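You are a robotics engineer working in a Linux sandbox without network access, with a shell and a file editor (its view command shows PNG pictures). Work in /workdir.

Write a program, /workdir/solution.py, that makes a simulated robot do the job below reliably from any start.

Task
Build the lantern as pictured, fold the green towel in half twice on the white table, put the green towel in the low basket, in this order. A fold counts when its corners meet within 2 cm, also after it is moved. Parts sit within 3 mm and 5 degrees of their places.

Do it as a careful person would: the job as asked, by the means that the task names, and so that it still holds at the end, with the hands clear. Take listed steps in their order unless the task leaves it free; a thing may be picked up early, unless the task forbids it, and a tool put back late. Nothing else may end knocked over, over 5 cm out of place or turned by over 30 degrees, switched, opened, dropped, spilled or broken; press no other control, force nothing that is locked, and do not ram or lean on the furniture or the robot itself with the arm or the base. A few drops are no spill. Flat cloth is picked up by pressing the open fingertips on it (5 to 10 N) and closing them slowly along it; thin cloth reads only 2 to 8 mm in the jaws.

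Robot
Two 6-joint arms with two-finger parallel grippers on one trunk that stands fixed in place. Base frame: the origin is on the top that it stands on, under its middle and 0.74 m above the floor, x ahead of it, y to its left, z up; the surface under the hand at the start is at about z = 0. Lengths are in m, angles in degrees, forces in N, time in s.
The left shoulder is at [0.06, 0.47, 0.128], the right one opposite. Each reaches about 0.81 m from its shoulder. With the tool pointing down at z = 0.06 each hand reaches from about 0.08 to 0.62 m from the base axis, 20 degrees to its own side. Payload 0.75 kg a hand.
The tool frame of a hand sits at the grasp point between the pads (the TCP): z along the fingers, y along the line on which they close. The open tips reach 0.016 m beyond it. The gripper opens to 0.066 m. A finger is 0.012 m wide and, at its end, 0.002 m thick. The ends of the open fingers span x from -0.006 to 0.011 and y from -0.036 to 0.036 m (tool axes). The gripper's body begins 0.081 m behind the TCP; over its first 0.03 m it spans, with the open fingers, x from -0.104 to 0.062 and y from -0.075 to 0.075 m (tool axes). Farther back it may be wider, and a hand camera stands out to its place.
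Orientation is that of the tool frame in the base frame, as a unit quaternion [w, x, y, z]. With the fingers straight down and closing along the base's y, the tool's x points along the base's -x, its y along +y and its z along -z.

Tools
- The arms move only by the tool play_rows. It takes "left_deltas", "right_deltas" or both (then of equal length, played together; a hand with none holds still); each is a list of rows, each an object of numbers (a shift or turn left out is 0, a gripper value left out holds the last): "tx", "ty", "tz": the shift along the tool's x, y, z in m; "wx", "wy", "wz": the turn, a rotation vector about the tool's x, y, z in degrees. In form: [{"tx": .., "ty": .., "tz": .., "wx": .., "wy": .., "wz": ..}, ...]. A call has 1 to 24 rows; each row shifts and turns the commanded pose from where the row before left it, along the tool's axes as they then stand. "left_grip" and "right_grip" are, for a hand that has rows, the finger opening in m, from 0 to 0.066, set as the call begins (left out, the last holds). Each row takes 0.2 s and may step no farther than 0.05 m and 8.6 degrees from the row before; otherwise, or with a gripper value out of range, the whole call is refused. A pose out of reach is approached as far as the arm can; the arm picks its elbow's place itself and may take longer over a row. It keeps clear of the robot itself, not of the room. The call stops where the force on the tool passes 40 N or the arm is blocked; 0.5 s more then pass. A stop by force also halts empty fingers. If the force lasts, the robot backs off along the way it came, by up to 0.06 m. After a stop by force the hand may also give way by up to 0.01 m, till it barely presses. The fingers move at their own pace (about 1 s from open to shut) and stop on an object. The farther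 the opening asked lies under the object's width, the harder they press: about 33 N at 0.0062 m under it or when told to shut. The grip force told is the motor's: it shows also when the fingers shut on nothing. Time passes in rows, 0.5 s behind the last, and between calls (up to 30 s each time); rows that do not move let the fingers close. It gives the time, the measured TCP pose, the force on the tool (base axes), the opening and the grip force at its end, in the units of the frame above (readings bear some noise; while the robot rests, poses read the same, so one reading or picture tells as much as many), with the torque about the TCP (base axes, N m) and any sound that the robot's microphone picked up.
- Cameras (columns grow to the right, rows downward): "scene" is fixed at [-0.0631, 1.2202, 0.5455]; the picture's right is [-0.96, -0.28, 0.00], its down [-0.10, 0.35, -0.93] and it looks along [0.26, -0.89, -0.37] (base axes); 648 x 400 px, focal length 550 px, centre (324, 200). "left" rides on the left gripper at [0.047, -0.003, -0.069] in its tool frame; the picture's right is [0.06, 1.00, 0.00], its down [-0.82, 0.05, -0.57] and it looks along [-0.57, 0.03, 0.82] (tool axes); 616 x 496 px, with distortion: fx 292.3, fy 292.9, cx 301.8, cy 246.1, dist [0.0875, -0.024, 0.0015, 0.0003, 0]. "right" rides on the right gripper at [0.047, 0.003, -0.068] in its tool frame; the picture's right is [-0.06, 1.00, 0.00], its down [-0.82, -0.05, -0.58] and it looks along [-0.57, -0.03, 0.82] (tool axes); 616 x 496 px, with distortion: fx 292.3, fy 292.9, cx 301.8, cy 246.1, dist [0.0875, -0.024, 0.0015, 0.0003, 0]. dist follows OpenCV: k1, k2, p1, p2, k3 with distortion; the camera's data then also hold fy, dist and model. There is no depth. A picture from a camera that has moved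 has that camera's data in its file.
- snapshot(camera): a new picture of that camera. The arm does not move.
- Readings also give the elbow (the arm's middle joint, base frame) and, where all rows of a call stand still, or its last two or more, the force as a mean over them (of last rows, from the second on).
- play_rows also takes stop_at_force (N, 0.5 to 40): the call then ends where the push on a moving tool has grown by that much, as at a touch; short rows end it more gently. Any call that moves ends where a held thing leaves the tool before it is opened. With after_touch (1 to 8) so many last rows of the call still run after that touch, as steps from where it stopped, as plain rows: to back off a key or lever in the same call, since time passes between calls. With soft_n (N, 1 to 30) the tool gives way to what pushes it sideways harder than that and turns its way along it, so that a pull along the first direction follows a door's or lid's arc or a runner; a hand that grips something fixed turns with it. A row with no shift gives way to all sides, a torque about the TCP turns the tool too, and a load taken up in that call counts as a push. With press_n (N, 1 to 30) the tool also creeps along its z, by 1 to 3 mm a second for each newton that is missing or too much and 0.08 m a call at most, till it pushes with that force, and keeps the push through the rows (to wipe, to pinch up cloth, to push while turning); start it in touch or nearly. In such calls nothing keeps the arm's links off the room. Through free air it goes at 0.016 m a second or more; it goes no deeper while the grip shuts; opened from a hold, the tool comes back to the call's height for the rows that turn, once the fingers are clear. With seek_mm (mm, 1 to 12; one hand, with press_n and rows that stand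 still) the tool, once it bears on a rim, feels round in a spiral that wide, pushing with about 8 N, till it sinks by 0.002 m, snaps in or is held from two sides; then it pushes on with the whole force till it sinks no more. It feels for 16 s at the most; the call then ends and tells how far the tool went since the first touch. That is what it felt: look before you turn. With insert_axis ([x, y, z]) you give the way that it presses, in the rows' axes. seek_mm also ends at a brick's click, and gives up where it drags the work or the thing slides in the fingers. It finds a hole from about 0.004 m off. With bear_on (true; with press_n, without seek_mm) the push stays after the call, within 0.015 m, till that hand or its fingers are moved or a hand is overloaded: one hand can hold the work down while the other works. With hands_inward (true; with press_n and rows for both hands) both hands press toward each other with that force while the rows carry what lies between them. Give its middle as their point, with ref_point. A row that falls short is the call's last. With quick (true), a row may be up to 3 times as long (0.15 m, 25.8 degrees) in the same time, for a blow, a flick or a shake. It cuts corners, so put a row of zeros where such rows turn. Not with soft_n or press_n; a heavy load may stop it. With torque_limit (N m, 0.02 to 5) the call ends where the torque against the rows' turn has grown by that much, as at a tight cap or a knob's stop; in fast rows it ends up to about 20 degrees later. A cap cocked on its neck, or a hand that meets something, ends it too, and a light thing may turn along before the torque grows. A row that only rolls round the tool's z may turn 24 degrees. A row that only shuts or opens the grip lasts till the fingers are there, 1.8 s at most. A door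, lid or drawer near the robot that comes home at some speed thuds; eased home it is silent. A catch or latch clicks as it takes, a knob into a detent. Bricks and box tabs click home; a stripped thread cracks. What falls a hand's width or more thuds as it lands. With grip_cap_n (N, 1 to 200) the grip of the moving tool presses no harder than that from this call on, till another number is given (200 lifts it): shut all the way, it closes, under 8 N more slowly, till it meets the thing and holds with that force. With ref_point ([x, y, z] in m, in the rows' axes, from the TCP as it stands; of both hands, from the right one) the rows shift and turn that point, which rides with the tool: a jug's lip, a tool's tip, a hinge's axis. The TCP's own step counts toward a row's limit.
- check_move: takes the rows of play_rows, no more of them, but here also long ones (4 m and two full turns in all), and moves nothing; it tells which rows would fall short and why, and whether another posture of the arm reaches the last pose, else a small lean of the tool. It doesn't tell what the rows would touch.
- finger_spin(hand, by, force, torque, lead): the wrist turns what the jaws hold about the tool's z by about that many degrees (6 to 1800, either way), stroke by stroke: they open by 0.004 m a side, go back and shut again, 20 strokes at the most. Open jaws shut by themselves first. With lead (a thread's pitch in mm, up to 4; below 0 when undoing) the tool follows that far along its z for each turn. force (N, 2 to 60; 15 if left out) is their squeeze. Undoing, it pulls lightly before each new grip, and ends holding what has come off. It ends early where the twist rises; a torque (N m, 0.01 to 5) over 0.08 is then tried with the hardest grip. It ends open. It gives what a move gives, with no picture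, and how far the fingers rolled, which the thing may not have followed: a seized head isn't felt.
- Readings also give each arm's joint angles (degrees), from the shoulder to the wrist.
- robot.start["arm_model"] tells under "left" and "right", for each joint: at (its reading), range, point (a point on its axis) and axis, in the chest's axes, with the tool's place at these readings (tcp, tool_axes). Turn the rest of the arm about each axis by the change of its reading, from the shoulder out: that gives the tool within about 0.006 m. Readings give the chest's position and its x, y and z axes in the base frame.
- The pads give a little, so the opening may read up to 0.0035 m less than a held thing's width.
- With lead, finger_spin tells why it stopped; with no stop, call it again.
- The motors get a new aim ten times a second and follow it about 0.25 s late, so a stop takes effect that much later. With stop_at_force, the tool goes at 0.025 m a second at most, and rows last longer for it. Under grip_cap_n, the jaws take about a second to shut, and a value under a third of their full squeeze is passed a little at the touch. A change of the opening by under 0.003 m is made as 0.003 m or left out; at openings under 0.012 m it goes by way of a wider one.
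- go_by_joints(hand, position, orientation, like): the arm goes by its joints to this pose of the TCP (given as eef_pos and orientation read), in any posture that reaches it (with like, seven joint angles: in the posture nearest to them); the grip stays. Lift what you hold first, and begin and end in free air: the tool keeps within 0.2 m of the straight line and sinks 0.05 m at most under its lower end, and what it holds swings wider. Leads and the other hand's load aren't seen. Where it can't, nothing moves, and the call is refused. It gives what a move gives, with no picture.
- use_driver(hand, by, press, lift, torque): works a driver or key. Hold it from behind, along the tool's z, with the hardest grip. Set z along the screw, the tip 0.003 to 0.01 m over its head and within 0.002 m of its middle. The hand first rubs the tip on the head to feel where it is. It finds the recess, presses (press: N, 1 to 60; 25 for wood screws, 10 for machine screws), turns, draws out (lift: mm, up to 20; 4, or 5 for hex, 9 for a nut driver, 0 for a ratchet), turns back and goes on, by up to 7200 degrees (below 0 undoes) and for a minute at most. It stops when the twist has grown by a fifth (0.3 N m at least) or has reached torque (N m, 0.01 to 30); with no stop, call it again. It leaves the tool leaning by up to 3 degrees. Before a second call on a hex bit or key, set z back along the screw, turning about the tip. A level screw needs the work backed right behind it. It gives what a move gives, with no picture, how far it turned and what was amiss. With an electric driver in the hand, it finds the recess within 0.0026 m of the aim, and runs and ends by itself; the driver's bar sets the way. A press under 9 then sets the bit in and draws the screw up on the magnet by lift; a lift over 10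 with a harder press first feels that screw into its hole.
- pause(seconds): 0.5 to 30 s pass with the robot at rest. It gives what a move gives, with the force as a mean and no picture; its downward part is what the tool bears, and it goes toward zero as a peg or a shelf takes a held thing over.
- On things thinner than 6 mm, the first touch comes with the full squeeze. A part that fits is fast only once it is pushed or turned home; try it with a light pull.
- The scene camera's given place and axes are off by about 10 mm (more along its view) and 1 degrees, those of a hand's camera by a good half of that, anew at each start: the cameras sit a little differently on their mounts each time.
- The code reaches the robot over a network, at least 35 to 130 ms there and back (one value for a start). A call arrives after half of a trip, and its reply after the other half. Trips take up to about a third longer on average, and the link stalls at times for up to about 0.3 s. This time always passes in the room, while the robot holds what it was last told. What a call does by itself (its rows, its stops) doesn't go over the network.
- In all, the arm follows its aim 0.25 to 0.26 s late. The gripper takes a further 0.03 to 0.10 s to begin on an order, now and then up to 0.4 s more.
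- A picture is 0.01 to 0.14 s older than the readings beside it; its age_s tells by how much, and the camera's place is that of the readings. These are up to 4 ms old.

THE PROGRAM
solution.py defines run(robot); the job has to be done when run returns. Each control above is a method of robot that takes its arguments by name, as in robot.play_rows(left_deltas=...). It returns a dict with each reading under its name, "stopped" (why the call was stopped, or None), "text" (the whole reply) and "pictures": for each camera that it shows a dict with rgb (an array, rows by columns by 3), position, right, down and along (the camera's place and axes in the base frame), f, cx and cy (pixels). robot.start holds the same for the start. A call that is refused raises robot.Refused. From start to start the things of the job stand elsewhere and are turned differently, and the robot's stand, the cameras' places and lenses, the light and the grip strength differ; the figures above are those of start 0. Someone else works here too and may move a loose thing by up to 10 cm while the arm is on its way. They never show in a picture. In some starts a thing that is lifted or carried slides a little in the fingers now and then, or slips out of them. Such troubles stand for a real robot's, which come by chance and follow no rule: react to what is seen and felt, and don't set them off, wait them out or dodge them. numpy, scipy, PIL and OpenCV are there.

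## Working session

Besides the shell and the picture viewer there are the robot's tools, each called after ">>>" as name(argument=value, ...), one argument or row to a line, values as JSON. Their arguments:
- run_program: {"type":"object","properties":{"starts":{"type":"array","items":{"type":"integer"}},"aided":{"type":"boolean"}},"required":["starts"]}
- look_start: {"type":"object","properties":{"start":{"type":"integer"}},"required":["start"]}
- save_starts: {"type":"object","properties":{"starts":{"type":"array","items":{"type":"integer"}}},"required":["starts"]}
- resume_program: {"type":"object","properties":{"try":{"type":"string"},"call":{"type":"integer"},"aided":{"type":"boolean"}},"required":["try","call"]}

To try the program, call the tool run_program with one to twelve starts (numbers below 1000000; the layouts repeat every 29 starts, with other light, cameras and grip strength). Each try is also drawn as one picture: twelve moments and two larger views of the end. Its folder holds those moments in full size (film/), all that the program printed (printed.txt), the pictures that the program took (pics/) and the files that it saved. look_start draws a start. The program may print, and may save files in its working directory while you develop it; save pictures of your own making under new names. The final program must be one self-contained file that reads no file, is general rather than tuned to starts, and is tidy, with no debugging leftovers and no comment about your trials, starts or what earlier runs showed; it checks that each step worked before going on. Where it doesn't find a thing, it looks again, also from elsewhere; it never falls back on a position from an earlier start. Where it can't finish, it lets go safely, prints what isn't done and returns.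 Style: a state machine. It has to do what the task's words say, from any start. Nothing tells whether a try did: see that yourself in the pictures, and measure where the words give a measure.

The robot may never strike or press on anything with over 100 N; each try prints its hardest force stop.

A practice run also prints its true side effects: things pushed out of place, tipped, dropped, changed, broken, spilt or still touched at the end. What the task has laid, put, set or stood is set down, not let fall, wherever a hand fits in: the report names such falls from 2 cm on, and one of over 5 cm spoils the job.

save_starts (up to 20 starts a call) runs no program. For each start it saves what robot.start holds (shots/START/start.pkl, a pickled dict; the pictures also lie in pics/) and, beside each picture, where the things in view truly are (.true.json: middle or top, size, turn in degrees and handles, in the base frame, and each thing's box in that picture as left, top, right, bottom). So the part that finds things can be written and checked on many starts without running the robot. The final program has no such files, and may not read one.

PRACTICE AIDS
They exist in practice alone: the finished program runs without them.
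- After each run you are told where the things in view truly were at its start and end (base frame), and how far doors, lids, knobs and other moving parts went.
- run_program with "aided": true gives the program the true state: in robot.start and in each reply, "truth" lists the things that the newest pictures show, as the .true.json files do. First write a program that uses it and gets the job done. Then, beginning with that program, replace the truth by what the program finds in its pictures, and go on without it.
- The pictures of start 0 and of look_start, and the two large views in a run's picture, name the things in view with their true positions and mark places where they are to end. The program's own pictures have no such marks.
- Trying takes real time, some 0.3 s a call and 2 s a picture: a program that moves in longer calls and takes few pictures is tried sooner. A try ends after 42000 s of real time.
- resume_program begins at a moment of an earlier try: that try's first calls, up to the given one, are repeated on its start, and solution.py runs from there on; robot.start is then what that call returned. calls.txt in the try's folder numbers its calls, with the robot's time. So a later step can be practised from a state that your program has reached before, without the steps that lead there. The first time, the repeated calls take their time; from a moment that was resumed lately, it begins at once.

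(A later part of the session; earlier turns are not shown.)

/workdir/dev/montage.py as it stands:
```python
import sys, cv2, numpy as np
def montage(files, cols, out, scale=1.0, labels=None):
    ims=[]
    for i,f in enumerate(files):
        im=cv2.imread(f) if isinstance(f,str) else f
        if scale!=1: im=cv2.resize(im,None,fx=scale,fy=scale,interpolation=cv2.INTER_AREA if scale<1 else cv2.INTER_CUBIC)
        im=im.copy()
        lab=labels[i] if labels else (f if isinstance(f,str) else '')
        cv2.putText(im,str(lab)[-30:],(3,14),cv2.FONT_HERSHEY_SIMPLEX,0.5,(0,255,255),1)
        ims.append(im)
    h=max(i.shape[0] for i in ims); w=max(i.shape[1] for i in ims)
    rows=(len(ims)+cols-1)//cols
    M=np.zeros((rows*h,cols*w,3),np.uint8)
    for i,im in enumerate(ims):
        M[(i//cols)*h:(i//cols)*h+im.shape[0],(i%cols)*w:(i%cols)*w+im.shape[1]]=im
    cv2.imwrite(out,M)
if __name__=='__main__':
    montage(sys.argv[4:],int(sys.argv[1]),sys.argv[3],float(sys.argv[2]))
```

View /workdir/out/m1.png

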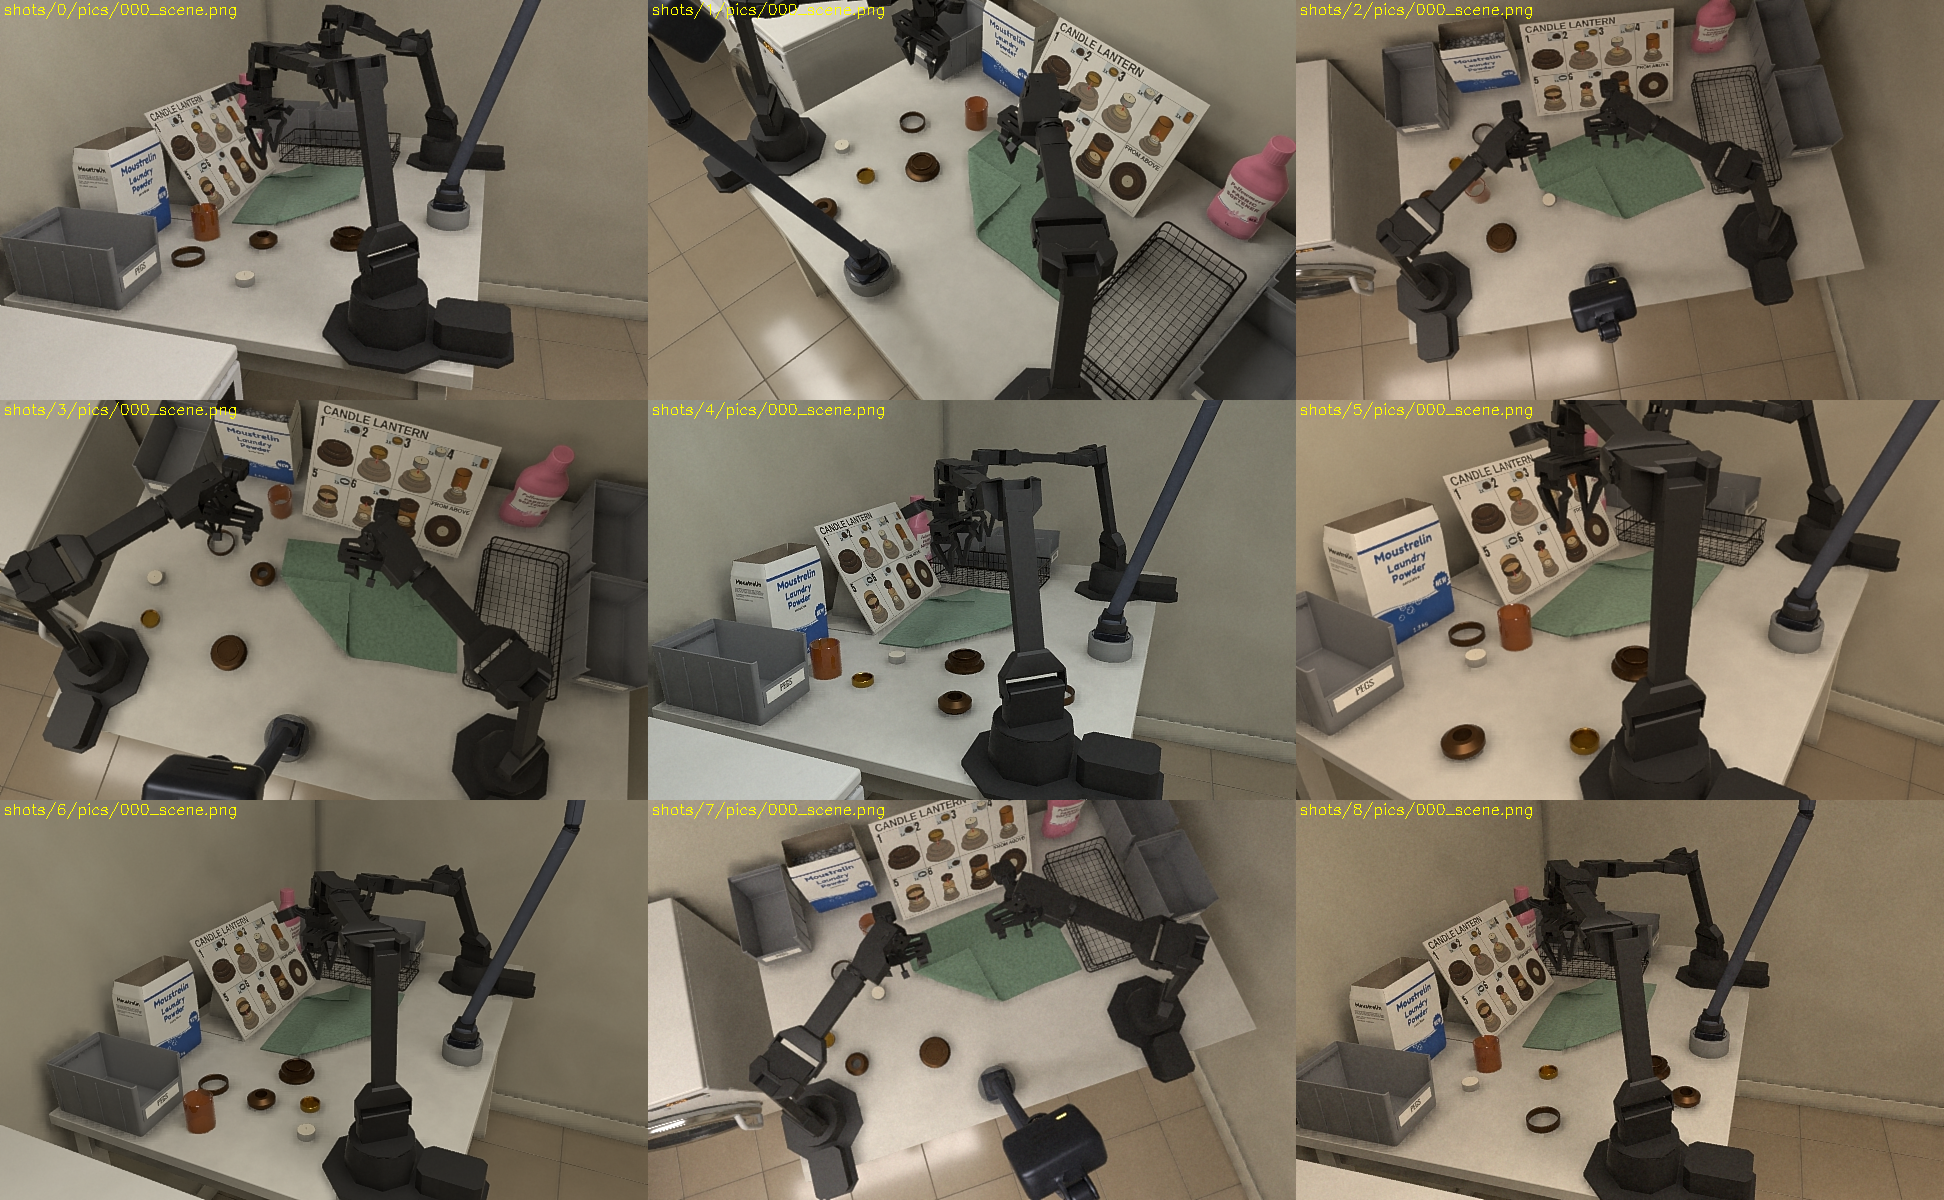

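```bash
cd /workdir; cat > dev/truth.py <<'EOF'
import json
def truth(s):
    th={}
    for c in ['scene','left','right']:
        try: d=json.load(open(f'/workdir/shots/{s}/pics/000_{c}.true.json'))
        except Exception: continue
        for t in d['things']: th.setdefault(t['name'],t)
    return th
EOF
python3 - <<'EOF'
import sys; sys.path.insert(0,'dev')
from truth import truth
import pickle, numpy as np
names=set()
for s in range(0,40):
    th=truth(s); names|=set(th)
    d=pickle.load(open(f'shots/{s}/start.pkl','rb'))
    def p(n):
        t=th.get(n)
        if not t: return '      -      '
        c=t.get('centre',t.get('top')); return '%6.3f,%6.3f'%(c[0],c[1])
    print('%2d'%s,*[p('lantern '+n) for n in ['foot','cup','tealight','glass','band','crown']],'| T',p('white table'),th['white table']['yaw'],'B',p('low basket'),'L',p('leaflet'),sep=' ')
print(names)
for s in range(0,40):
    th=truth(s); t=th['green towel']
    d=pickle.load(open(f'shots/{s}/start.pkl','rb'))
    print(s,t['own_corners'],t['lies_open'],t['top_z'], d['left_eef_pos'],d['right_eef_pos'],d['pictures']['scene']['position'],d['pictures']['scene']['f'])
for s in range(0,40):
    th=truth(s)
    print(s,{n:t['size'] for n,t in th.items() if 'lantern' in n and t['size'] not in ([0.088, 0.088, 0.03],[0.045, 0.045, 0.014],[0.038, 0.038, 0.017],[0.062, 0.062, 0.07],[0.07, 0.07, 0.016],[0.064, 0.064, 0.025])}, [t.get('tilt') for n,t in th.items() if 'lantern' in n],end=';')
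EOF
```

```text
 0  0.202, 0.163       -        0.357, 0.383  0.532, 0.204  0.513, 0.323  0.386, 0.216 | T  0.350,-0.100 -90.0 B  0.383,-0.454 L  0.645,-0.074
 1  0.278, 0.164  0.156, 0.237  0.168, 0.358  0.491, 0.194  0.360, 0.308  0.021, 0.215 | T  0.350,-0.100 -90.0 B  0.365,-0.463 L  0.645,-0.083
 2  0.176, 0.269  0.418, 0.377  0.264, 0.118  0.320, 0.317  0.500, 0.286  0.318, 0.463 | T  0.350,-0.100 -90.0 B  0.388,-0.462 L  0.626,-0.094
 3  0.160, 0.188  0.196, 0.399  0.301, 0.423  0.573, 0.171  0.435, 0.295  0.373, 0.164 | T  0.350,-0.100 -90.0 B  0.398,-0.463 L  0.647,-0.104
 4  0.289, 0.175  0.455, 0.323  0.440, 0.204  0.550, 0.311  0.069, 0.245  0.239, 0.350 | T  0.350,-0.100 -90.0 B  0.455,-0.468 L  0.660,-0.116
 5  0.223, 0.239  0.195, 0.448  0.483, 0.372  0.462, 0.284  0.557, 0.319  0.346, 0.543 | T  0.350, 0.000 -90.0 B  0.384,-0.358 L  0.640,-0.022
 6  0.349, 0.245  0.264, 0.349  0.230, 0.440  0.450, 0.496  0.503, 0.371  0.370, 0.379 | T  0.350,-0.050 -90.0 B       -       L  0.635,-0.053
 7  0.139, 0.131  0.267, 0.408  0.350, 0.235  0.539, 0.198  0.445, 0.315  0.174, 0.343 | T  0.350,-0.100 -90.0 B  0.408,-0.450 L  0.653,-0.100
 8  0.117, 0.140  0.349, 0.216  0.499, 0.310  0.501, 0.219  0.291, 0.386  0.021, 0.237 | T  0.350,-0.100 -90.0 B  0.459,-0.453 L  0.638,-0.085
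 9  0.141, 0.184  0.386, 0.445  0.081, 0.289  0.552, 0.216  0.272, 0.330  0.343, 0.220 | T  0.350,-0.100 -90.0 B  0.389,-0.456 L  0.656,-0.125
10  0.250, 0.448       -        0.347, 0.594  0.366, 0.498  0.582, 0.505  0.404, 0.370 | T  0.350, 0.100 -90.0 B  0.366,-0.256 L       -      
11  0.187, 0.151  0.524, 0.125  0.304, 0.174  0.411, 0.269  0.347, 0.455  0.530, 0.238 | T  0.350,-0.100 -90.0 B  0.377,-0.463 L  0.661,-0.132
12  0.160, 0.131  0.277, 0.189  0.507, 0.171  0.342, 0.339  0.543, 0.304  0.166, 0.352 | T  0.350,-0.100 -90.0 B  0.364,-0.454 L  0.644,-0.091
13  0.314, 0.181  0.300, 0.396  0.380, 0.299  0.470, 0.228  0.474, 0.323  0.202, 0.253 | T  0.350,-0.100 -90.0 B  0.399,-0.453 L  0.648,-0.105
14  0.416, 0.208  0.208, 0.188  0.214, 0.040  0.154, 0.304  0.316, 0.342  0.524, 0.315 | T  0.350,-0.100 -90.0 B  0.405,-0.469 L  0.654,-0.117
15  0.107, 0.120  0.212, 0.229  0.297, 0.203  0.401, 0.209  0.451, 0.375  0.330, 0.401 | T  0.350,-0.100 -90.0 B  0.410,-0.461 L  0.629,-0.094
16  0.123, 0.089       -        0.242, 0.203  0.499, 0.201  0.317, 0.298  0.159, 0.291 | T  0.350,-0.100 -90.0 B  0.363,-0.461 L  0.627,-0.117
17  0.127, 0.131  0.387, 0.302  0.173, 0.390  0.500, 0.312  0.266, 0.301  0.335, 0.166 | T  0.350,-0.100 -90.0 B  0.369,-0.461 L  0.643,-0.122
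18  0.220, 0.243  0.559, 0.276  0.473, 0.512  0.501, 0.367  0.318, 0.545  0.392, 0.353 | T  0.350, 0.000 -90.0 B  0.390,-0.364 L  0.662, 0.006
19  0.105, 0.314  0.279, 0.531  0.551, 0.476  0.467, 0.395  0.285, 0.616  0.273, 0.360 | T  0.350, 0.100 -90.0 B  0.371,-0.259 L  0.632, 0.119
20  0.299, 0.405  0.338, 0.160  0.367, 0.300  0.567, 0.192  0.456, 0.354  0.441, 0.171 | T  0.350,-0.100 -90.0 B  0.397,-0.458 L  0.645,-0.099
21  0.119, 0.318  0.241, 0.079  0.210, 0.384  0.519, 0.240  0.409, 0.280  0.259, 0.266 | T  0.350,-0.100 -90.0 B  0.399,-0.456 L  0.628,-0.101
22  0.182, 0.113  0.182, 0.328  0.514, 0.193  0.338, 0.157  0.395, 0.338  0.091, 0.238 | T  0.350,-0.100 -90.0 B  0.385,-0.470 L  0.653,-0.118
23  0.112, 0.094  0.392, 0.319  0.264, 0.349  0.342, 0.215  0.484, 0.290  0.097, 0.332 | T  0.350,-0.100 -90.0 B  0.374,-0.463 L  0.652,-0.120
24  0.192, 0.168  0.369, 0.345       -        0.461, 0.279  0.237, 0.439  0.489, 0.186 | T  0.350,-0.100 -90.0 B  0.384,-0.467 L  0.655,-0.106
25  0.134, 0.111  0.120, 0.276  0.248, 0.256  0.460, 0.257  0.440, 0.422  0.312, 0.145 | T  0.350,-0.100 -90.0 B  0.382,-0.455 L  0.637,-0.079
26  0.250, 0.510  0.289, 0.637  0.455, 0.515  0.413, 0.386  0.353, 0.486  0.240, 0.386 | T  0.350, 0.100 -90.0 B  0.350,-0.254 L       -      
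27  0.140, 0.176  0.246, 0.407  0.393, 0.273  0.471, 0.173  0.121, 0.298  0.375, 0.352 | T  0.350,-0.100 -90.0 B  0.377,-0.461 L  0.639,-0.081
28  0.198, 0.094  0.166, 0.304  0.390, 0.308  0.399, 0.390  0.545, 0.275  0.272, 0.411 | T  0.350,-0.100 -90.0 B  0.389,-0.456 L  0.650,-0.079
29  0.202, 0.163  0.057, 0.283  0.357, 0.383  0.532, 0.204  0.513, 0.323  0.386, 0.216 | T  0.350,-0.100 -90.0 B  0.383,-0.454 L  0.645,-0.074
30  0.278, 0.164  0.156, 0.237  0.168, 0.358  0.491, 0.194  0.360, 0.308  0.021, 0.215 | T  0.350,-0.100 -90.0 B  0.365,-0.463 L  0.645,-0.083
31  0.176, 0.269  0.418, 0.377  0.264, 0.118  0.320, 0.317  0.500, 0.286  0.318, 0.463 | T  0.350,-0.100 -90.0 B  0.388,-0.462 L  0.626,-0.094
32  0.160, 0.188  0.196, 0.399  0.301, 0.423  0.573, 0.171  0.435, 0.295  0.373, 0.164 | T  0.350,-0.100 -90.0 B  0.398,-0.463 L  0.647,-0.104
33  0.289, 0.175  0.455, 0.324  0.440, 0.204  0.550, 0.311  0.069, 0.245  0.239, 0.350 | T  0.350,-0.100 -90.0 B  0.455,-0.468 L  0.660,-0.116
34  0.223, 0.239  0.195, 0.448  0.483, 0.372  0.462, 0.284  0.557, 0.319  0.346, 0.543 | T  0.350, 0.000 -90.0 B  0.384,-0.358 L  0.640,-0.022
35  0.349, 0.245  0.264, 0.349  0.230, 0.440  0.450, 0.496  0.503, 0.371  0.370, 0.379 | T  0.350,-0.050 -90.0 B  0.432,-0.413 L  0.635,-0.053
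36  0.139, 0.131  0.267, 0.408  0.350, 0.235  0.539, 0.197  0.445, 0.315  0.174, 0.343 | T  0.350,-0.100 -90.0 B  0.407,-0.450 L  0.653,-0.100
37  0.117, 0.140  0.349, 0.216  0.499, 0.310  0.501, 0.219  0.291, 0.386  0.021, 0.237 | T  0.350,-0.100 -90.0 B  0.459,-0.453 L  0.638,-0.085
38  0.141, 0.184  0.386, 0.445  0.081, 0.289  0.552, 0.216  0.272, 0.330  0.343, 0.220 | T  0.350,-0.100 -90.0 B  0.389,-0.456 L  0.656,-0.124
39  0.250, 0.448  0.178, 0.316  0.347, 0.595  0.366, 0.498  0.582, 0.506  0.403, 0.371 | T  0.350, 0.100 -90.0 B  0.367,-0.256 L  0.631, 0.076
{'lantern band', 'green towel', 'lantern crown', 'white table', 'low basket', 'lantern glass', 'washing machine start button', 'lantern foot', 'lid', 'fabric softener', 'laundry powder box', 'parts bin', 'lantern cup', 'lantern tealight', 'leaflet'}
0 [[0.274, -0.356, 0.003], [0.409, -0.228, 0.008], [0.504, 0.128, 0.003], [0.426, -0.059, 0.008]] 0.81 0.018 [0.3719, 0.1884, 0.2173] [0.2819, -0.062, 0.2738] [-0.0631  1.2202  0.5455] 549.5
1 [[0.257, -0.337, 0.003], [0.398, -0.212, 0.008], [0.509, 0.139, 0.003], [0.422, -0.044, 0.008]] 0.81 0.018 [0.3518, 0.225, 0.249] [0.3289, -0.1267, 0.2166] [-0.2096 -0.5568  0.9869] 512.7
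2 [[0.229, -0.343, 0.003], [0.35, -0.199, 0.008], [0.408, 0.164, 0.003], [0.349, -0.029, 0.008]] 0.81 0.018 [0.3192, 0.1503, 0.2171] [0.3419, -0.0855, 0.2156] [-1.7810e-01 -4.0000e-04  1.5504e+00] 549.5
3 [[0.238, -0.346, 0.003], [0.378, -0.221, 0.008], [0.489, 0.13, 0.003], [0.402, -0.053, 0.008]] 0.81 0.018 [0.3614, 0.2091, 0.217] [0.3368, -0.1051, 0.2158] [-0.105  -0.1015  1.1738] 505.3
4 [[0.269, -0.338, 0.003], [0.411, -0.214, 0.008], [0.526, 0.135, 0.003], [0.437, -0.047, 0.008]] 0.81 0.018 [0.3302, 0.1226, 0.2169] [0.3755, -0.1803, 0.2166] [-0.1167  1.1945  0.5281] 549.5
5 [[0.238, -0.246, 0.003], [0.378, -0.121, 0.008], [0.489, 0.23, 0.003], [0.402, 0.047, 0.008]] 0.81 0.018 [0.3255, 0.263, 0.2784] [0.3428, -0.0829, 0.2159] [-0.1611  0.9336  0.5751] 541.7
6 [[0.237, -0.296, 0.003], [0.378, -0.171, 0.008], [0.489, 0.18, 0.003], [0.402, -0.003, 0.008]] 0.81 0.018 [0.3021, 0.1835, 0.2641] [0.2872, -0.0297, 0.2153] [-0.1727  1.2411  0.7463] 549.5
7 [[0.238, -0.346, 0.003], [0.378, -0.221, 0.008], [0.489, 0.13, 0.003], [0.402, -0.053, 0.008]] 0.81 0.018 [0.3263, 0.1333, 0.2165] [0.3196, -0.1497, 0.2532] [-0.0413  0.0675  1.2   ] 432.8
8 [[0.21, -0.36, 0.003], [0.351, -0.235, 0.008], [0.461, 0.116, 0.003], [0.374, -0.067, 0.008]] 0.81 0.018 [0.3258, 0.1355, 0.2639] [0.3387, -0.0995, 0.2158] [-0.1094  1.2229  0.7091] 549.5
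9 [[0.237, -0.346, 0.003], [0.378, -0.221, 0.008], [0.489, 0.13, 0.003], [0.402, -0.053, 0.008]] 0.81 0.018 [0.3658, 0.2, 0.217] [0.3248, -0.1382, 0.2545] [0.0324 0.0963 1.2448] 350.5
10 [[0.237, -0.146, 0.003], [0.378, -0.021, 0.008], [0.489, 0.33, 0.003], [0.402, 0.147, 0.008]] 0.81 0.018 [0.3743, 0.416, 0.2669] [0.3958, -0.4694, 0.2037] [-0.5388  1.4815  0.8328] 549.5
11 [[0.237, -0.346, 0.003], [0.378, -0.221, 0.008], [0.489, 0.13, 0.003], [0.402, -0.053, 0.008]] 0.81 0.018 [0.3257, 0.1341, 0.2168] [0.2734, -0.0928, 0.2608] [0.0608 0.0086 1.2252] 475.3
12 [[0.206, -0.348, 0.003], [0.341, -0.216, 0.008], [0.435, 0.139, 0.003], [0.357, -0.047, 0.008]] 0.81 0.018 [0.3284, 0.7135, 0.2105] [0.3287, -0.1272, 0.2168] [-0.1325 -0.0621  1.2669] 549.5
13 [[0.254, -0.347, 0.003], [0.395, -0.222, 0.008], [0.505, 0.129, 0.003], [0.418, -0.054, 0.008]] 0.81 0.018 [0.2997, 0.1879, 0.2984] [0.3318, -0.1188, 0.2449] [0.0349 0.9342 0.3676] 549.5
14 [[0.251, -0.344, 0.003], [0.394, -0.221, 0.008], [0.51, 0.128, 0.003], [0.42, -0.054, 0.008]] 0.81 0.018 [0.3747, 0.1823, 0.2171] [0.3242, -0.1387, 0.2166] [ 0.0708 -0.12    1.1944] 538.4
15 [[0.237, -0.346, 0.003], [0.378, -0.221, 0.008], [0.489, 0.13, 0.003], [0.402, -0.053, 0.008]] 0.81 0.018 [0.3326, 0.1164, 0.2495] [0.3311, -0.1225, 0.2168] [-0.0507  0.9109  0.5781] 522.4
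16 [[0.238, -0.346, 0.003], [0.378, -0.221, 0.008], [0.489, 0.13, 0.003], [0.402, -0.053, 0.008]] 0.81 0.018 [0.3305, 0.1223, 0.2435] [0.3132, -0.1625, 0.2497] [-0.4384  0.6887  0.5832] 549.5
17 [[0.229, -0.336, 0.003], [0.38, -0.224, 0.008], [0.519, 0.117, 0.003], [0.418, -0.058, 0.008]] 0.81 0.019 [0.3153, 0.1581, 0.2469] [0.3399, -0.0918, 0.2159] [-0.4953  0.6184  0.5226] 549.5
18 [[0.238, -0.246, 0.003], [0.378, -0.121, 0.008], [0.489, 0.23, 0.003], [0.402, 0.047, 0.008]] 0.81 0.018 [0.3766, 0.4683, 0.2406] [0.289, -0.0057, 0.2154] [-0.3208 -0.6256  0.7232] 549.5
19 [[0.235, -0.141, 0.003], [0.385, -0.026, 0.008], [0.519, 0.317, 0.003], [0.42, 0.14, 0.008]] 0.81 0.018 [0.2866, 0.4146, 0.2848] [0.289, 0.0073, 0.2153] [-0.0529  1.1253  0.5323] 549.5
20 [[0.233, -0.323, 0.003], [0.384, -0.21, 0.008], [0.521, 0.131, 0.003], [0.42, -0.044, 0.008]] 0.82 0.018 [0.3046, 0.1794, 0.2675] [0.3519, -0.0346, 0.2154] [-0.1436  1.1988  0.6751] 549.5
21 [[0.245, -0.359, 0.003], [0.384, -0.232, 0.008], [0.49, 0.121, 0.003], [0.406, -0.063, 0.008]] 0.81 0.018 [0.3319, 0.2543, 0.2767] [0.2808, -0.0655, 0.2427] [-0.1057 -0.487   1.4897] 549.5
22 [[0.215, -0.349, 0.003], [0.36, -0.228, 0.008], [0.481, 0.119, 0.003], [0.389, -0.061, 0.008]] 0.81 0.018 [0.3214, 0.1443, 0.2167] [0.3142, -0.1605, 0.2172] [-0.6911  0.7657  0.7156] 549.5
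23 [[0.244, -0.331, 0.003], [0.386, -0.207, 0.008], [0.499, 0.143, 0.003], [0.411, -0.039, 0.008]] 0.81 0.018 [0.3197, 0.1486, 0.2373] [0.3268, -0.1331, 0.2405] [-0.5616  0.5519  0.4475] 549.5
24 [[0.196, -0.343, 0.003], [0.338, -0.219, 0.008], [0.451, 0.131, 0.003], [0.363, -0.051, 0.008]] 0.81 0.018 [0.321, 0.1457, 0.2171] [0.3374, -0.1039, 0.2164] [-0.0162  0.9776  0.4921] 549.5
25 [[0.228, -0.35, 0.003], [0.368, -0.225, 0.008], [0.476, 0.127, 0.003], [0.391, -0.057, 0.008]] 0.81 0.018 [0.3271, 0.1312, 0.2167] [0.331, -0.1216, 0.2168] [-0.197  -0.0622  1.544 ] 549.5
26 [[0.237, -0.146, 0.003], [0.378, -0.021, 0.008], [0.489, 0.33, 0.003], [0.402, 0.147, 0.008]] 0.81 0.018 [0.2929, 0.4487, 0.3421] [0.3954, -0.4708, 0.2036] [-0.2259  0.9385  0.5128] 518.7
27 [[0.189, -0.354, 0.003], [0.321, -0.22, 0.008], [0.408, 0.138, 0.003], [0.334, -0.051, 0.008]] 0.81 0.018 [0.32, 0.1474, 0.2168] [0.2774, -0.0793, 0.2512] [-0.1591 -0.0132  1.1698] 513.9
28 [[0.237, -0.346, 0.003], [0.378, -0.221, 0.008], [0.489, 0.13, 0.003], [0.402, -0.053, 0.008]] 0.81 0.018 [0.3289, 0.127, 0.2162] [0.2685, -0.1043, 0.217] [-0.1231  0.0849  1.1487] 511.8
29 [[0.275, -0.356, 0.003], [0.409, -0.228, 0.008], [0.504, 0.129, 0.003], [0.426, -0.058, 0.008]] 0.81 0.018 [0.3019, 0.7417, 0.2438] [0.28, -0.0703, 0.2692] [-0.3834  1.0497  0.3826] 549.5
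30 [[0.257, -0.337, 0.003], [0.398, -0.212, 0.008], [0.509, 0.139, 0.003], [0.422, -0.044, 0.008]] 0.81 0.018 [0.3195, 0.1494, 0.2171] [0.2721, -0.0966, 0.2715] [-0.2165 -0.0722  1.4872] 549.5
31 [[0.229, -0.343, 0.003], [0.35, -0.199, 0.008], [0.408, 0.164, 0.003], [0.349, -0.029, 0.008]] 0.81 0.018 [0.3245, 0.1373, 0.2171] [0.334, -0.1136, 0.2161] [-0.0397  0.9369  0.5901] 486.2
32 [[0.238, -0.346, 0.003], [0.378, -0.221, 0.008], [0.489, 0.13, 0.003], [0.402, -0.053, 0.008]] 0.81 0.018 [0.3455, 0.235, 0.2176] [0.3394, -0.0951, 0.2159] [-0.5006 -0.7165  0.4947] 549.5
33 [[0.269, -0.337, 0.003], [0.411, -0.214, 0.008], [0.526, 0.136, 0.003], [0.437, -0.046, 0.008]] 0.81 0.018 [0.326, 0.1341, 0.2169] [0.3324, -0.1176, 0.2162] [-0.1105  1.1801  0.5849] 549.5
34 [[0.238, -0.246, 0.003], [0.378, -0.121, 0.008], [0.489, 0.23, 0.003], [0.402, 0.047, 0.008]] 0.81 0.018 [0.2982, 0.1904, 0.2834] [0.2886, -0.0131, 0.2154] [-0.0986  0.999   0.4773] 549.5
35 [[0.237, -0.296, 0.003], [0.378, -0.171, 0.008], [0.489, 0.18, 0.003], [0.402, -0.003, 0.008]] 0.81 0.018 [0.2965, 0.193, 0.287] [0.3498, -0.0469, 0.2152] [-0.2816  1.6273  0.8229] 549.5
36 [[0.237, -0.346, 0.003], [0.378, -0.221, 0.008], [0.489, 0.13, 0.003], [0.402, -0.053, 0.008]] 0.81 0.018 [0.3331, 0.1155, 0.2409] [0.3259, -0.1342, 0.2165] [-0.0979 -0.0816  1.5543] 549.5
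37 [[0.21, -0.36, 0.003], [0.351, -0.235, 0.008], [0.461, 0.116, 0.003], [0.374, -0.067, 0.008]] 0.81 0.018 [0.306, 0.7373, 0.2326] [0.3424, -0.0873, 0.2405] [-0.1138  1.153   0.6215] 549.5
38 [[0.238, -0.346, 0.003], [0.378, -0.221, 0.008], [0.489, 0.13, 0.003], [0.402, -0.053, 0.008]] 0.81 0.018 [0.2976, 0.1911, 0.2903] [0.342, -0.0859, 0.2163] [-0.0326 -0.2549  1.219 ] 549.5
39 [[0.238, -0.146, 0.003], [0.378, -0.021, 0.008], [0.489, 0.33, 0.003], [0.402, 0.147, 0.008]] 0.81 0.018 [0.3033, 0.448, 0.2902] [0.2894, 0.0055, 0.2157] [-0.3365  1.6234  0.8704] 549.5
0 {} [0, 0, 0, 0, 0];1 {} [0, 0, 0, 0, 0, 0];2 {} [0, 0, 0, 0, 0, 0];3 {} [0, 0, 0, 0, 0, 0];4 {} [0, 0, 0, 0, 0, 0];5 {} [0, 0, 0, 0, 0, 0];6 {} [0, 0, 0, 0, 0, 0];7 {} [0, 0, 0, 0, 0, 0];8 {} [0, 0, 0, 0, 0, 0];9 {} [0, 0, 0, 0, 0, 0];10 {} [0, 0, 0, 0, 0];11 {} [0, 0, 0, 0, 0, 0];12 {} [0, 0, 0, 0, 0, 0];13 {} [0, 0, 0, 0, 0, 0];14 {} [0, 0, 0, 0, 0, 0];15 {} [0, 0, 0, 0, 0, 0];16 {} [0, 0, 0, 0, 0];17 {} [0, 0, 0, 0, 0, 0];18 {} [0, 0, 0, 0, 0, 0];19 {} [0, 0, 0, 0, 0, 0];20 {} [0, 0, 0, 0, 0, 0];21 {} [0, 0, 0, 0, 0, 0];22 {} [0, 0, 0, 0, 0, 0];23 {} [0, 0, 0, 0, 0, 0];24 {} [0, 0, 0, 0, 0];25 {} [0, 0, 0, 0, 0, 0];26 {} [0, 0, 0, 0, 0, 0];27 {} [0, 0, 0, 0, 0, 0];28 {} [0, 0, 0, 0, 0, 0];29 {} [0, 0, 0, 0, 0, 0];30 {} [0, 0, 0, 0, 0, 0];31 {} [0, 0, 0, 0, 0, 0];32 {} [0, 0, 0, 0, 0, 0];33 {} [0, 0, 0, 0, 0, 0];34 {} [0, 0, 0, 0, 0, 0];35 {} [0, 0, 0, 0, 0, 0];36 {} [0, 0, 0, 0, 0, 0];37 {} [0, 0, 0, 0, 0, 0];38 {} [0, 0, 0, 0, 0, 0];39 {} [0, 0, 0, 0, 0, 0];
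```

```bash
cd /workdir; python3 dev/montage.py 4 0.75 out/m2.png shots/{9,10,11,12,13,14,15,16,17,18,19,20,21,22,23,24,25,26,27,28}/pics/000_scene.png
```

```text
(no output)
```

View /workdir/out/m2.png

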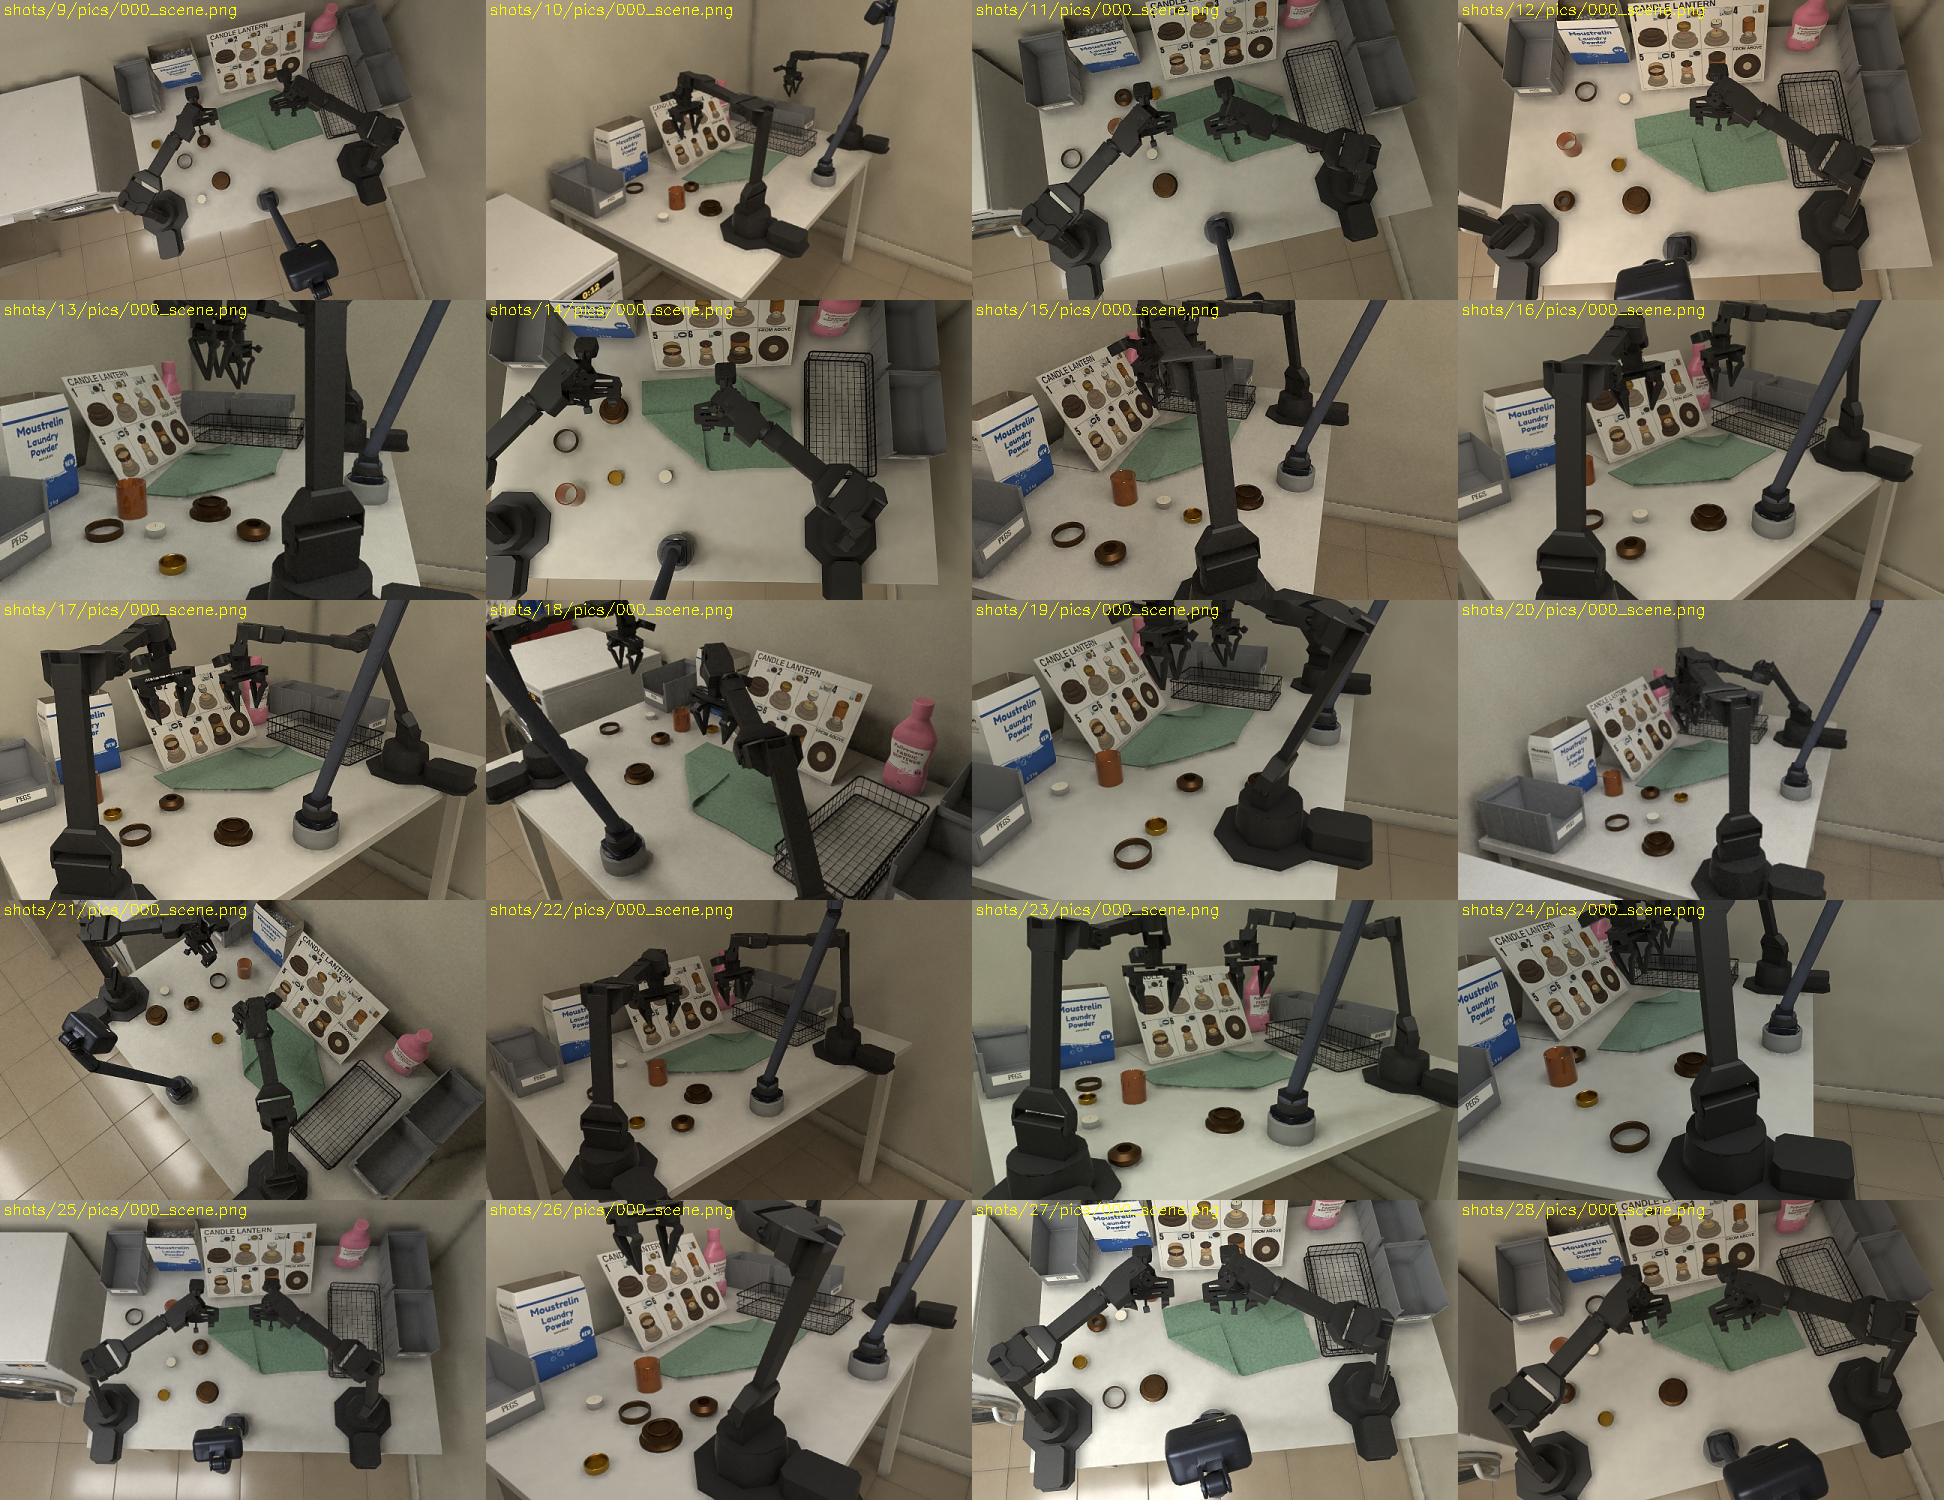

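```bash
cd /workdir; cat > dev/base0.py <<'EOF'
import numpy as np, pickle, time
from scipy.spatial.transform import Rotation as Rot
np.set_printoptions(precision=4,suppress=True,linewidth=200)
DOWN=np.diag([-1.,1.,-1.])
def q2R(q): return Rot.from_quat([q[1],q[2],q[3],q[0]]).as_matrix()
def R2q(R):
    q=Rot.from_matrix(R).as_quat(); return [float(q[3]),float(q[0]),float(q[1]),float(q[2])]
def rz(a): return Rot.from_euler('z',a,degrees=True).as_matrix()
def ry(a): return Rot.from_euler('y',a,degrees=True).as_matrix()
def rx(a): return Rot.from_euler('x',a,degrees=True).as_matrix()
def tool(yaw=0,pitch=0,roll=0): return rz(yaw)@ry(-pitch)@rx(roll)@DOWN
class Bot:
    def __init__(s,robot):
        s.r=robot; s.last=robot.start; s.log=[('start',robot.start)]
        s.cmd={h:(np.array(robot.start[h+'_eef_pos']),q2R(robot.start[h+'_orientation'])) for h in ('left','right')}
    def pose(s,h): return np.array(s.last[h+'_eef_pos']),q2R(s.last[h+'_orientation'])
    def rows(s,h,p,R,n=None,step=0.03,rstep=7):
        p0,R0=s.cmd[h]; p=np.array(p,float)
        rv=Rot.from_matrix(R0.T@R).as_rotvec()
        if n is None: n=max(1,int(np.ceil(max(np.linalg.norm(p-p0)/step,np.degrees(np.linalg.norm(rv))/rstep))))
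        out=[]
        for i in range(n):
            Ri=R0@Rot.from_rotvec(rv*i/n).as_matrix()
            d=Ri.T@(p-p0)/n; w=np.degrees(rv)/n
            out.append(dict(tx=d[0],ty=d[1],tz=d[2],wx=w[0],wy=w[1],wz=w[2]))
        s.cmd[h]=(p,R)
        return [{k:float(v) for k,v in r.items()} for r in out]
    def play(s,**kw):
        t=time.time()
        s.last=s.r.play_rows(**kw); s.log.append(('play',s.last)); s.dt=time.time()-t
        return s.last
    def move(s,h,p,R,grip=None,step=0.03,**kw):
        rows=s.rows(h,p,R,step=step)
        for i in range(0,len(rows),24):
            k=dict(kw); k[h+'_deltas']=rows[i:i+24]
            if grip is not None: k[h+'_grip']=grip
            s.play(**k)
        s.rep(h)
    def rep(s,h):
        pm,Rm=s.pose(h); p,R=s.cmd[h]
        print(h,'t',s.last['t'],'cmd',p,'err',(pm-p)*1000,'rot',np.degrees(Rot.from_matrix(Rm@R.T).as_rotvec()).round(2),'F',s.last[h+'_ft_force'],'w',s.last[h+'_gripper_width'],s.last['stopped'],'pics',list(s.last.get('pictures',{})),'%.1fs'%s.dt)
    def snap(s,c):
        t=time.time(); r=s.r.snapshot(camera=c); s.log.append(('snap',r)); print('snap',c,'%.1fs'%(time.time()-t)); return r
    def save(s,name='log.pkl'):
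        pickle.dump(s.log,open(name,'wb'))
EOF
cat dev/base0.py > solution.py; cat >> solution.py <<'EOF'
def run(robot):
    import os
    print(os.getcwd(), [m for m in dir(robot) if not m.startswith('_')])
    b=Bot(robot)
    b.move('left',[0.25,0.35,0.28],tool(0,0))
    print(b.last['text']); print(b.last.keys())
    r=b.snap('left'); print(r['text']); print(r.keys())
    b.move('right',[0.47,-0.17,0.28],tool(0,35)); b.snap('right')
    b.move('right',[0.47,-0.05,0.28],tool(0,35)); b.snap('right')
    b.move('right',[0.47,0.0,0.20],tool(0,35)); b.snap('right')
    b.move('right',[0.47,-0.17,0.20],tool(0,35)); b.snap('right')
    b.move('right',[0.36,-0.12,0.30],tool(0,-15)); b.snap('right')
    b.move('left',[0.35,0.30,0.25],tool(0,-15)); b.snap('left')
    b.snap('scene')
    print(robot.check_move(left_deltas=[dict(tx=-0.5)]))
    b.save()
EOF
```

```text
(no output)
```

>>> run_program(
  starts=[3],
  aided=true,
)

```text
start 3: the program ran to its end; ended at 12 s after 16 calls; force stops 0; side effects: none; picture: runs/003_start3/film.png
truly, at the start (base frame, m): lantern foot middle [0.16, 0.188, 0.015], turned -140.0 degrees; lantern cup middle [0.196, 0.399, 0.007], turned -122.0 degrees; lantern tealight middle [0.301, 0.423, 0.009], turned 57.0 degrees; lantern glass middle [0.573, 0.171, 0.035], turned -159.0 degrees; lantern band middle [0.435, 0.295, 0.008], turned 22.0 degrees; lantern crown middle [0.373, 0.164, 0.013], turned -96.0 degrees; green towel middle [0.371, -0.112, 0.004], its own corners [[0.238, -0.346, 0.003], [0.378, -0.221, 0.008], [0.489, 0.13, 0.003], [0.402, -0.053, 0.008]], 81% lying open; white table top [0.35, -0.1, 0.0], turned -90.0 degrees; low basket top [0.398, -0.463, 0.004], turned -91.0 degrees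; leaflet middle [0.647, -0.104, 0.133], turned -94.0 degrees; laundry powder box middle [0.7, 0.25, 0.118], turned -90.0 degrees; low basket middle [0.398, -0.463, 0.034], turned -91.0 degrees; parts bin middle [0.65, 0.46, 0.063], turned -90.0 degrees
truly, at the end (base frame, m): lantern foot middle [0.16, 0.188, 0.015], turned -140.0 degrees; lantern cup middle [0.196, 0.399, 0.007], turned -122.0 degrees; lantern tealight middle [0.301, 0.423, 0.009], turned 57.0 degrees; lantern glass middle [0.573, 0.171, 0.035], turned -159.0 degrees; lantern band middle [0.435, 0.295, 0.008], turned 22.0 degrees; lantern crown middle [0.373, 0.164, 0.013], turned -96.0 degrees; green towel middle [0.371, -0.112, 0.004], its own corners [[0.238, -0.346, 0.003], [0.378, -0.221, 0.008], [0.489, 0.13, 0.003], [0.402, -0.053, 0.008]], 81% lying open; white table top [0.35, -0.1, 0.0], turned -90.0 degrees; low basket top [0.398, -0.463, 0.004], turned -91.0 degrees; leaflet middle [0.647, -0.104, 0.133], turned -94.0 degrees; laundry powder box middle [0.7, 0.25, 0.118], turned -90.0 degrees; parts bin middle [0.65, 0.46, 0.063], turned -90.0 degrees; low basket middle [0.398, -0.463, 0.034], turned -91.0 degrees
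.6s
left t 12.2 cmd [0.35 0.3  0.25] err [-3.3  1.  -0.7] rot [0.13 0.06 0.1 ] F [-5.4, 3.1, -3.8] w 0.066 None pics [] 0.9s
snap left 0.5s
snap scene 0.3s
{'stopped': None, 'text': 'left hand would fall short: row 1 (row 1: joint 5 at its end (1 is at the shoulder); short by 0.322 m and 0.0 degrees; no clear posture reaches the last pose from here)', 'left hand would fall short': 'row 1 (row 1: joint 5 at its end (1 is at the shoulder); short by 0.322 m and 0.0 degrees; no clear posture reaches the last pose from here)', 'truth': [{'name': 'lantern foot', 'centre': [0.16, 0.188, 0.015], 'size': [0.088, 0.088, 0.03], 'yaw': -140.0, 'tilt': 0, 'foot_top_z': [0.0, 0.03]}, {'name': 'lantern cup', 'centre': [0.196, 0.399, 0.007], 'size': [0.045, 0.045, 0.014], 'yaw': -122.0, 'tilt': 0, 'foot_top_z': [0.0, 0.014]}, {'name': 'lantern tealight', 'centre': [0.301, 0.423, 0.009], 'size': [0.038, 0.038, 0.017], 'yaw': 57.0, 'tilt': 0, 'foot_top_z': [0.0, 0.017]}, {'name': 'lantern glass', 'centre': [0.573, 0.171, 0.035], 'size': [0.062, 0.062, 0.07], 'yaw': -159.0, 'tilt': 0, 'foot_top_z': [0.0, 0.07]}, {'name': 'lantern band', 'centre': [0.435, 0.295, 0.008], 'size': [0.07, 0.07, 0.016], 'yaw': 22.0, 'tilt': 0, 'foot_top_z': [0.0, 0.016]}, {'name': 'lantern crown', 'centre': [0.373, 0.164, 0.013], 'size': [0.064, 0.064, 0.025], 'yaw': -96.0, 'tilt': 0, 'foot_top_z': [0.0, 0.025]}, {'name': 'green towel', 'centre': [0.371, -0.112, 0.004], 'corners': [[0.314, 0.042, 0.004], [0.238, -0.346, 0.003], [0.413, -0.325, 0.014], [0.489, 0.13, 0.003]], 'top_z': 0.018, 'own_corners': [[0.238, -0.346, 0.003], [0.378, -0.221, 0.008], [0.489, 0.13, 0.003], [0.402, -0.053, 0.008]], 'lies_open': 0.81}, {'name': 'white table', 'top': [0.35, -0.1, 0.0], 'size': [1.28, 0.84], 'yaw': -90.0}, {'name':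 'low basket', 'top': [0.398, -0.463, 0.004], 'size': [0.182, 0.362], 'yaw': -91.0}, {'name': 'leaflet', 'centre': [0.647, -0.104, 0.133], 'size': [0.42, 0.193, 0.265], 'yaw': -94.0, 'tilt': 0, 'foot_top_z': [0.0, 0.265]}, {'name': 'laundry powder box', 'centre': [0.7, 0.25, 0.118], 'size': [0.19, 0.098, 0.235], 'yaw': -90.0, 'tilt': 0, 'foot_top_z': [0.0, 0.235]}, {'name': 'parts bin', 'centre': [0.65, 0.46, 0.063], 'size': [0.15, 0.235, 0.125], 'yaw': -90.0, 'tilt': 0, 'foot_top_z': [0.0, 0.125], 'handles': [[0.535, 0.46, 0.065]]}, {'name': 'low basket', 'centre': [0.398, -0.463, 0.034], 'size': [0.194, 0.374, 0.068], 'yaw': -91.0, 'tilt': 0, 'foot_top_z': [0.0, 0.068]}], 'pictures': {}}
```

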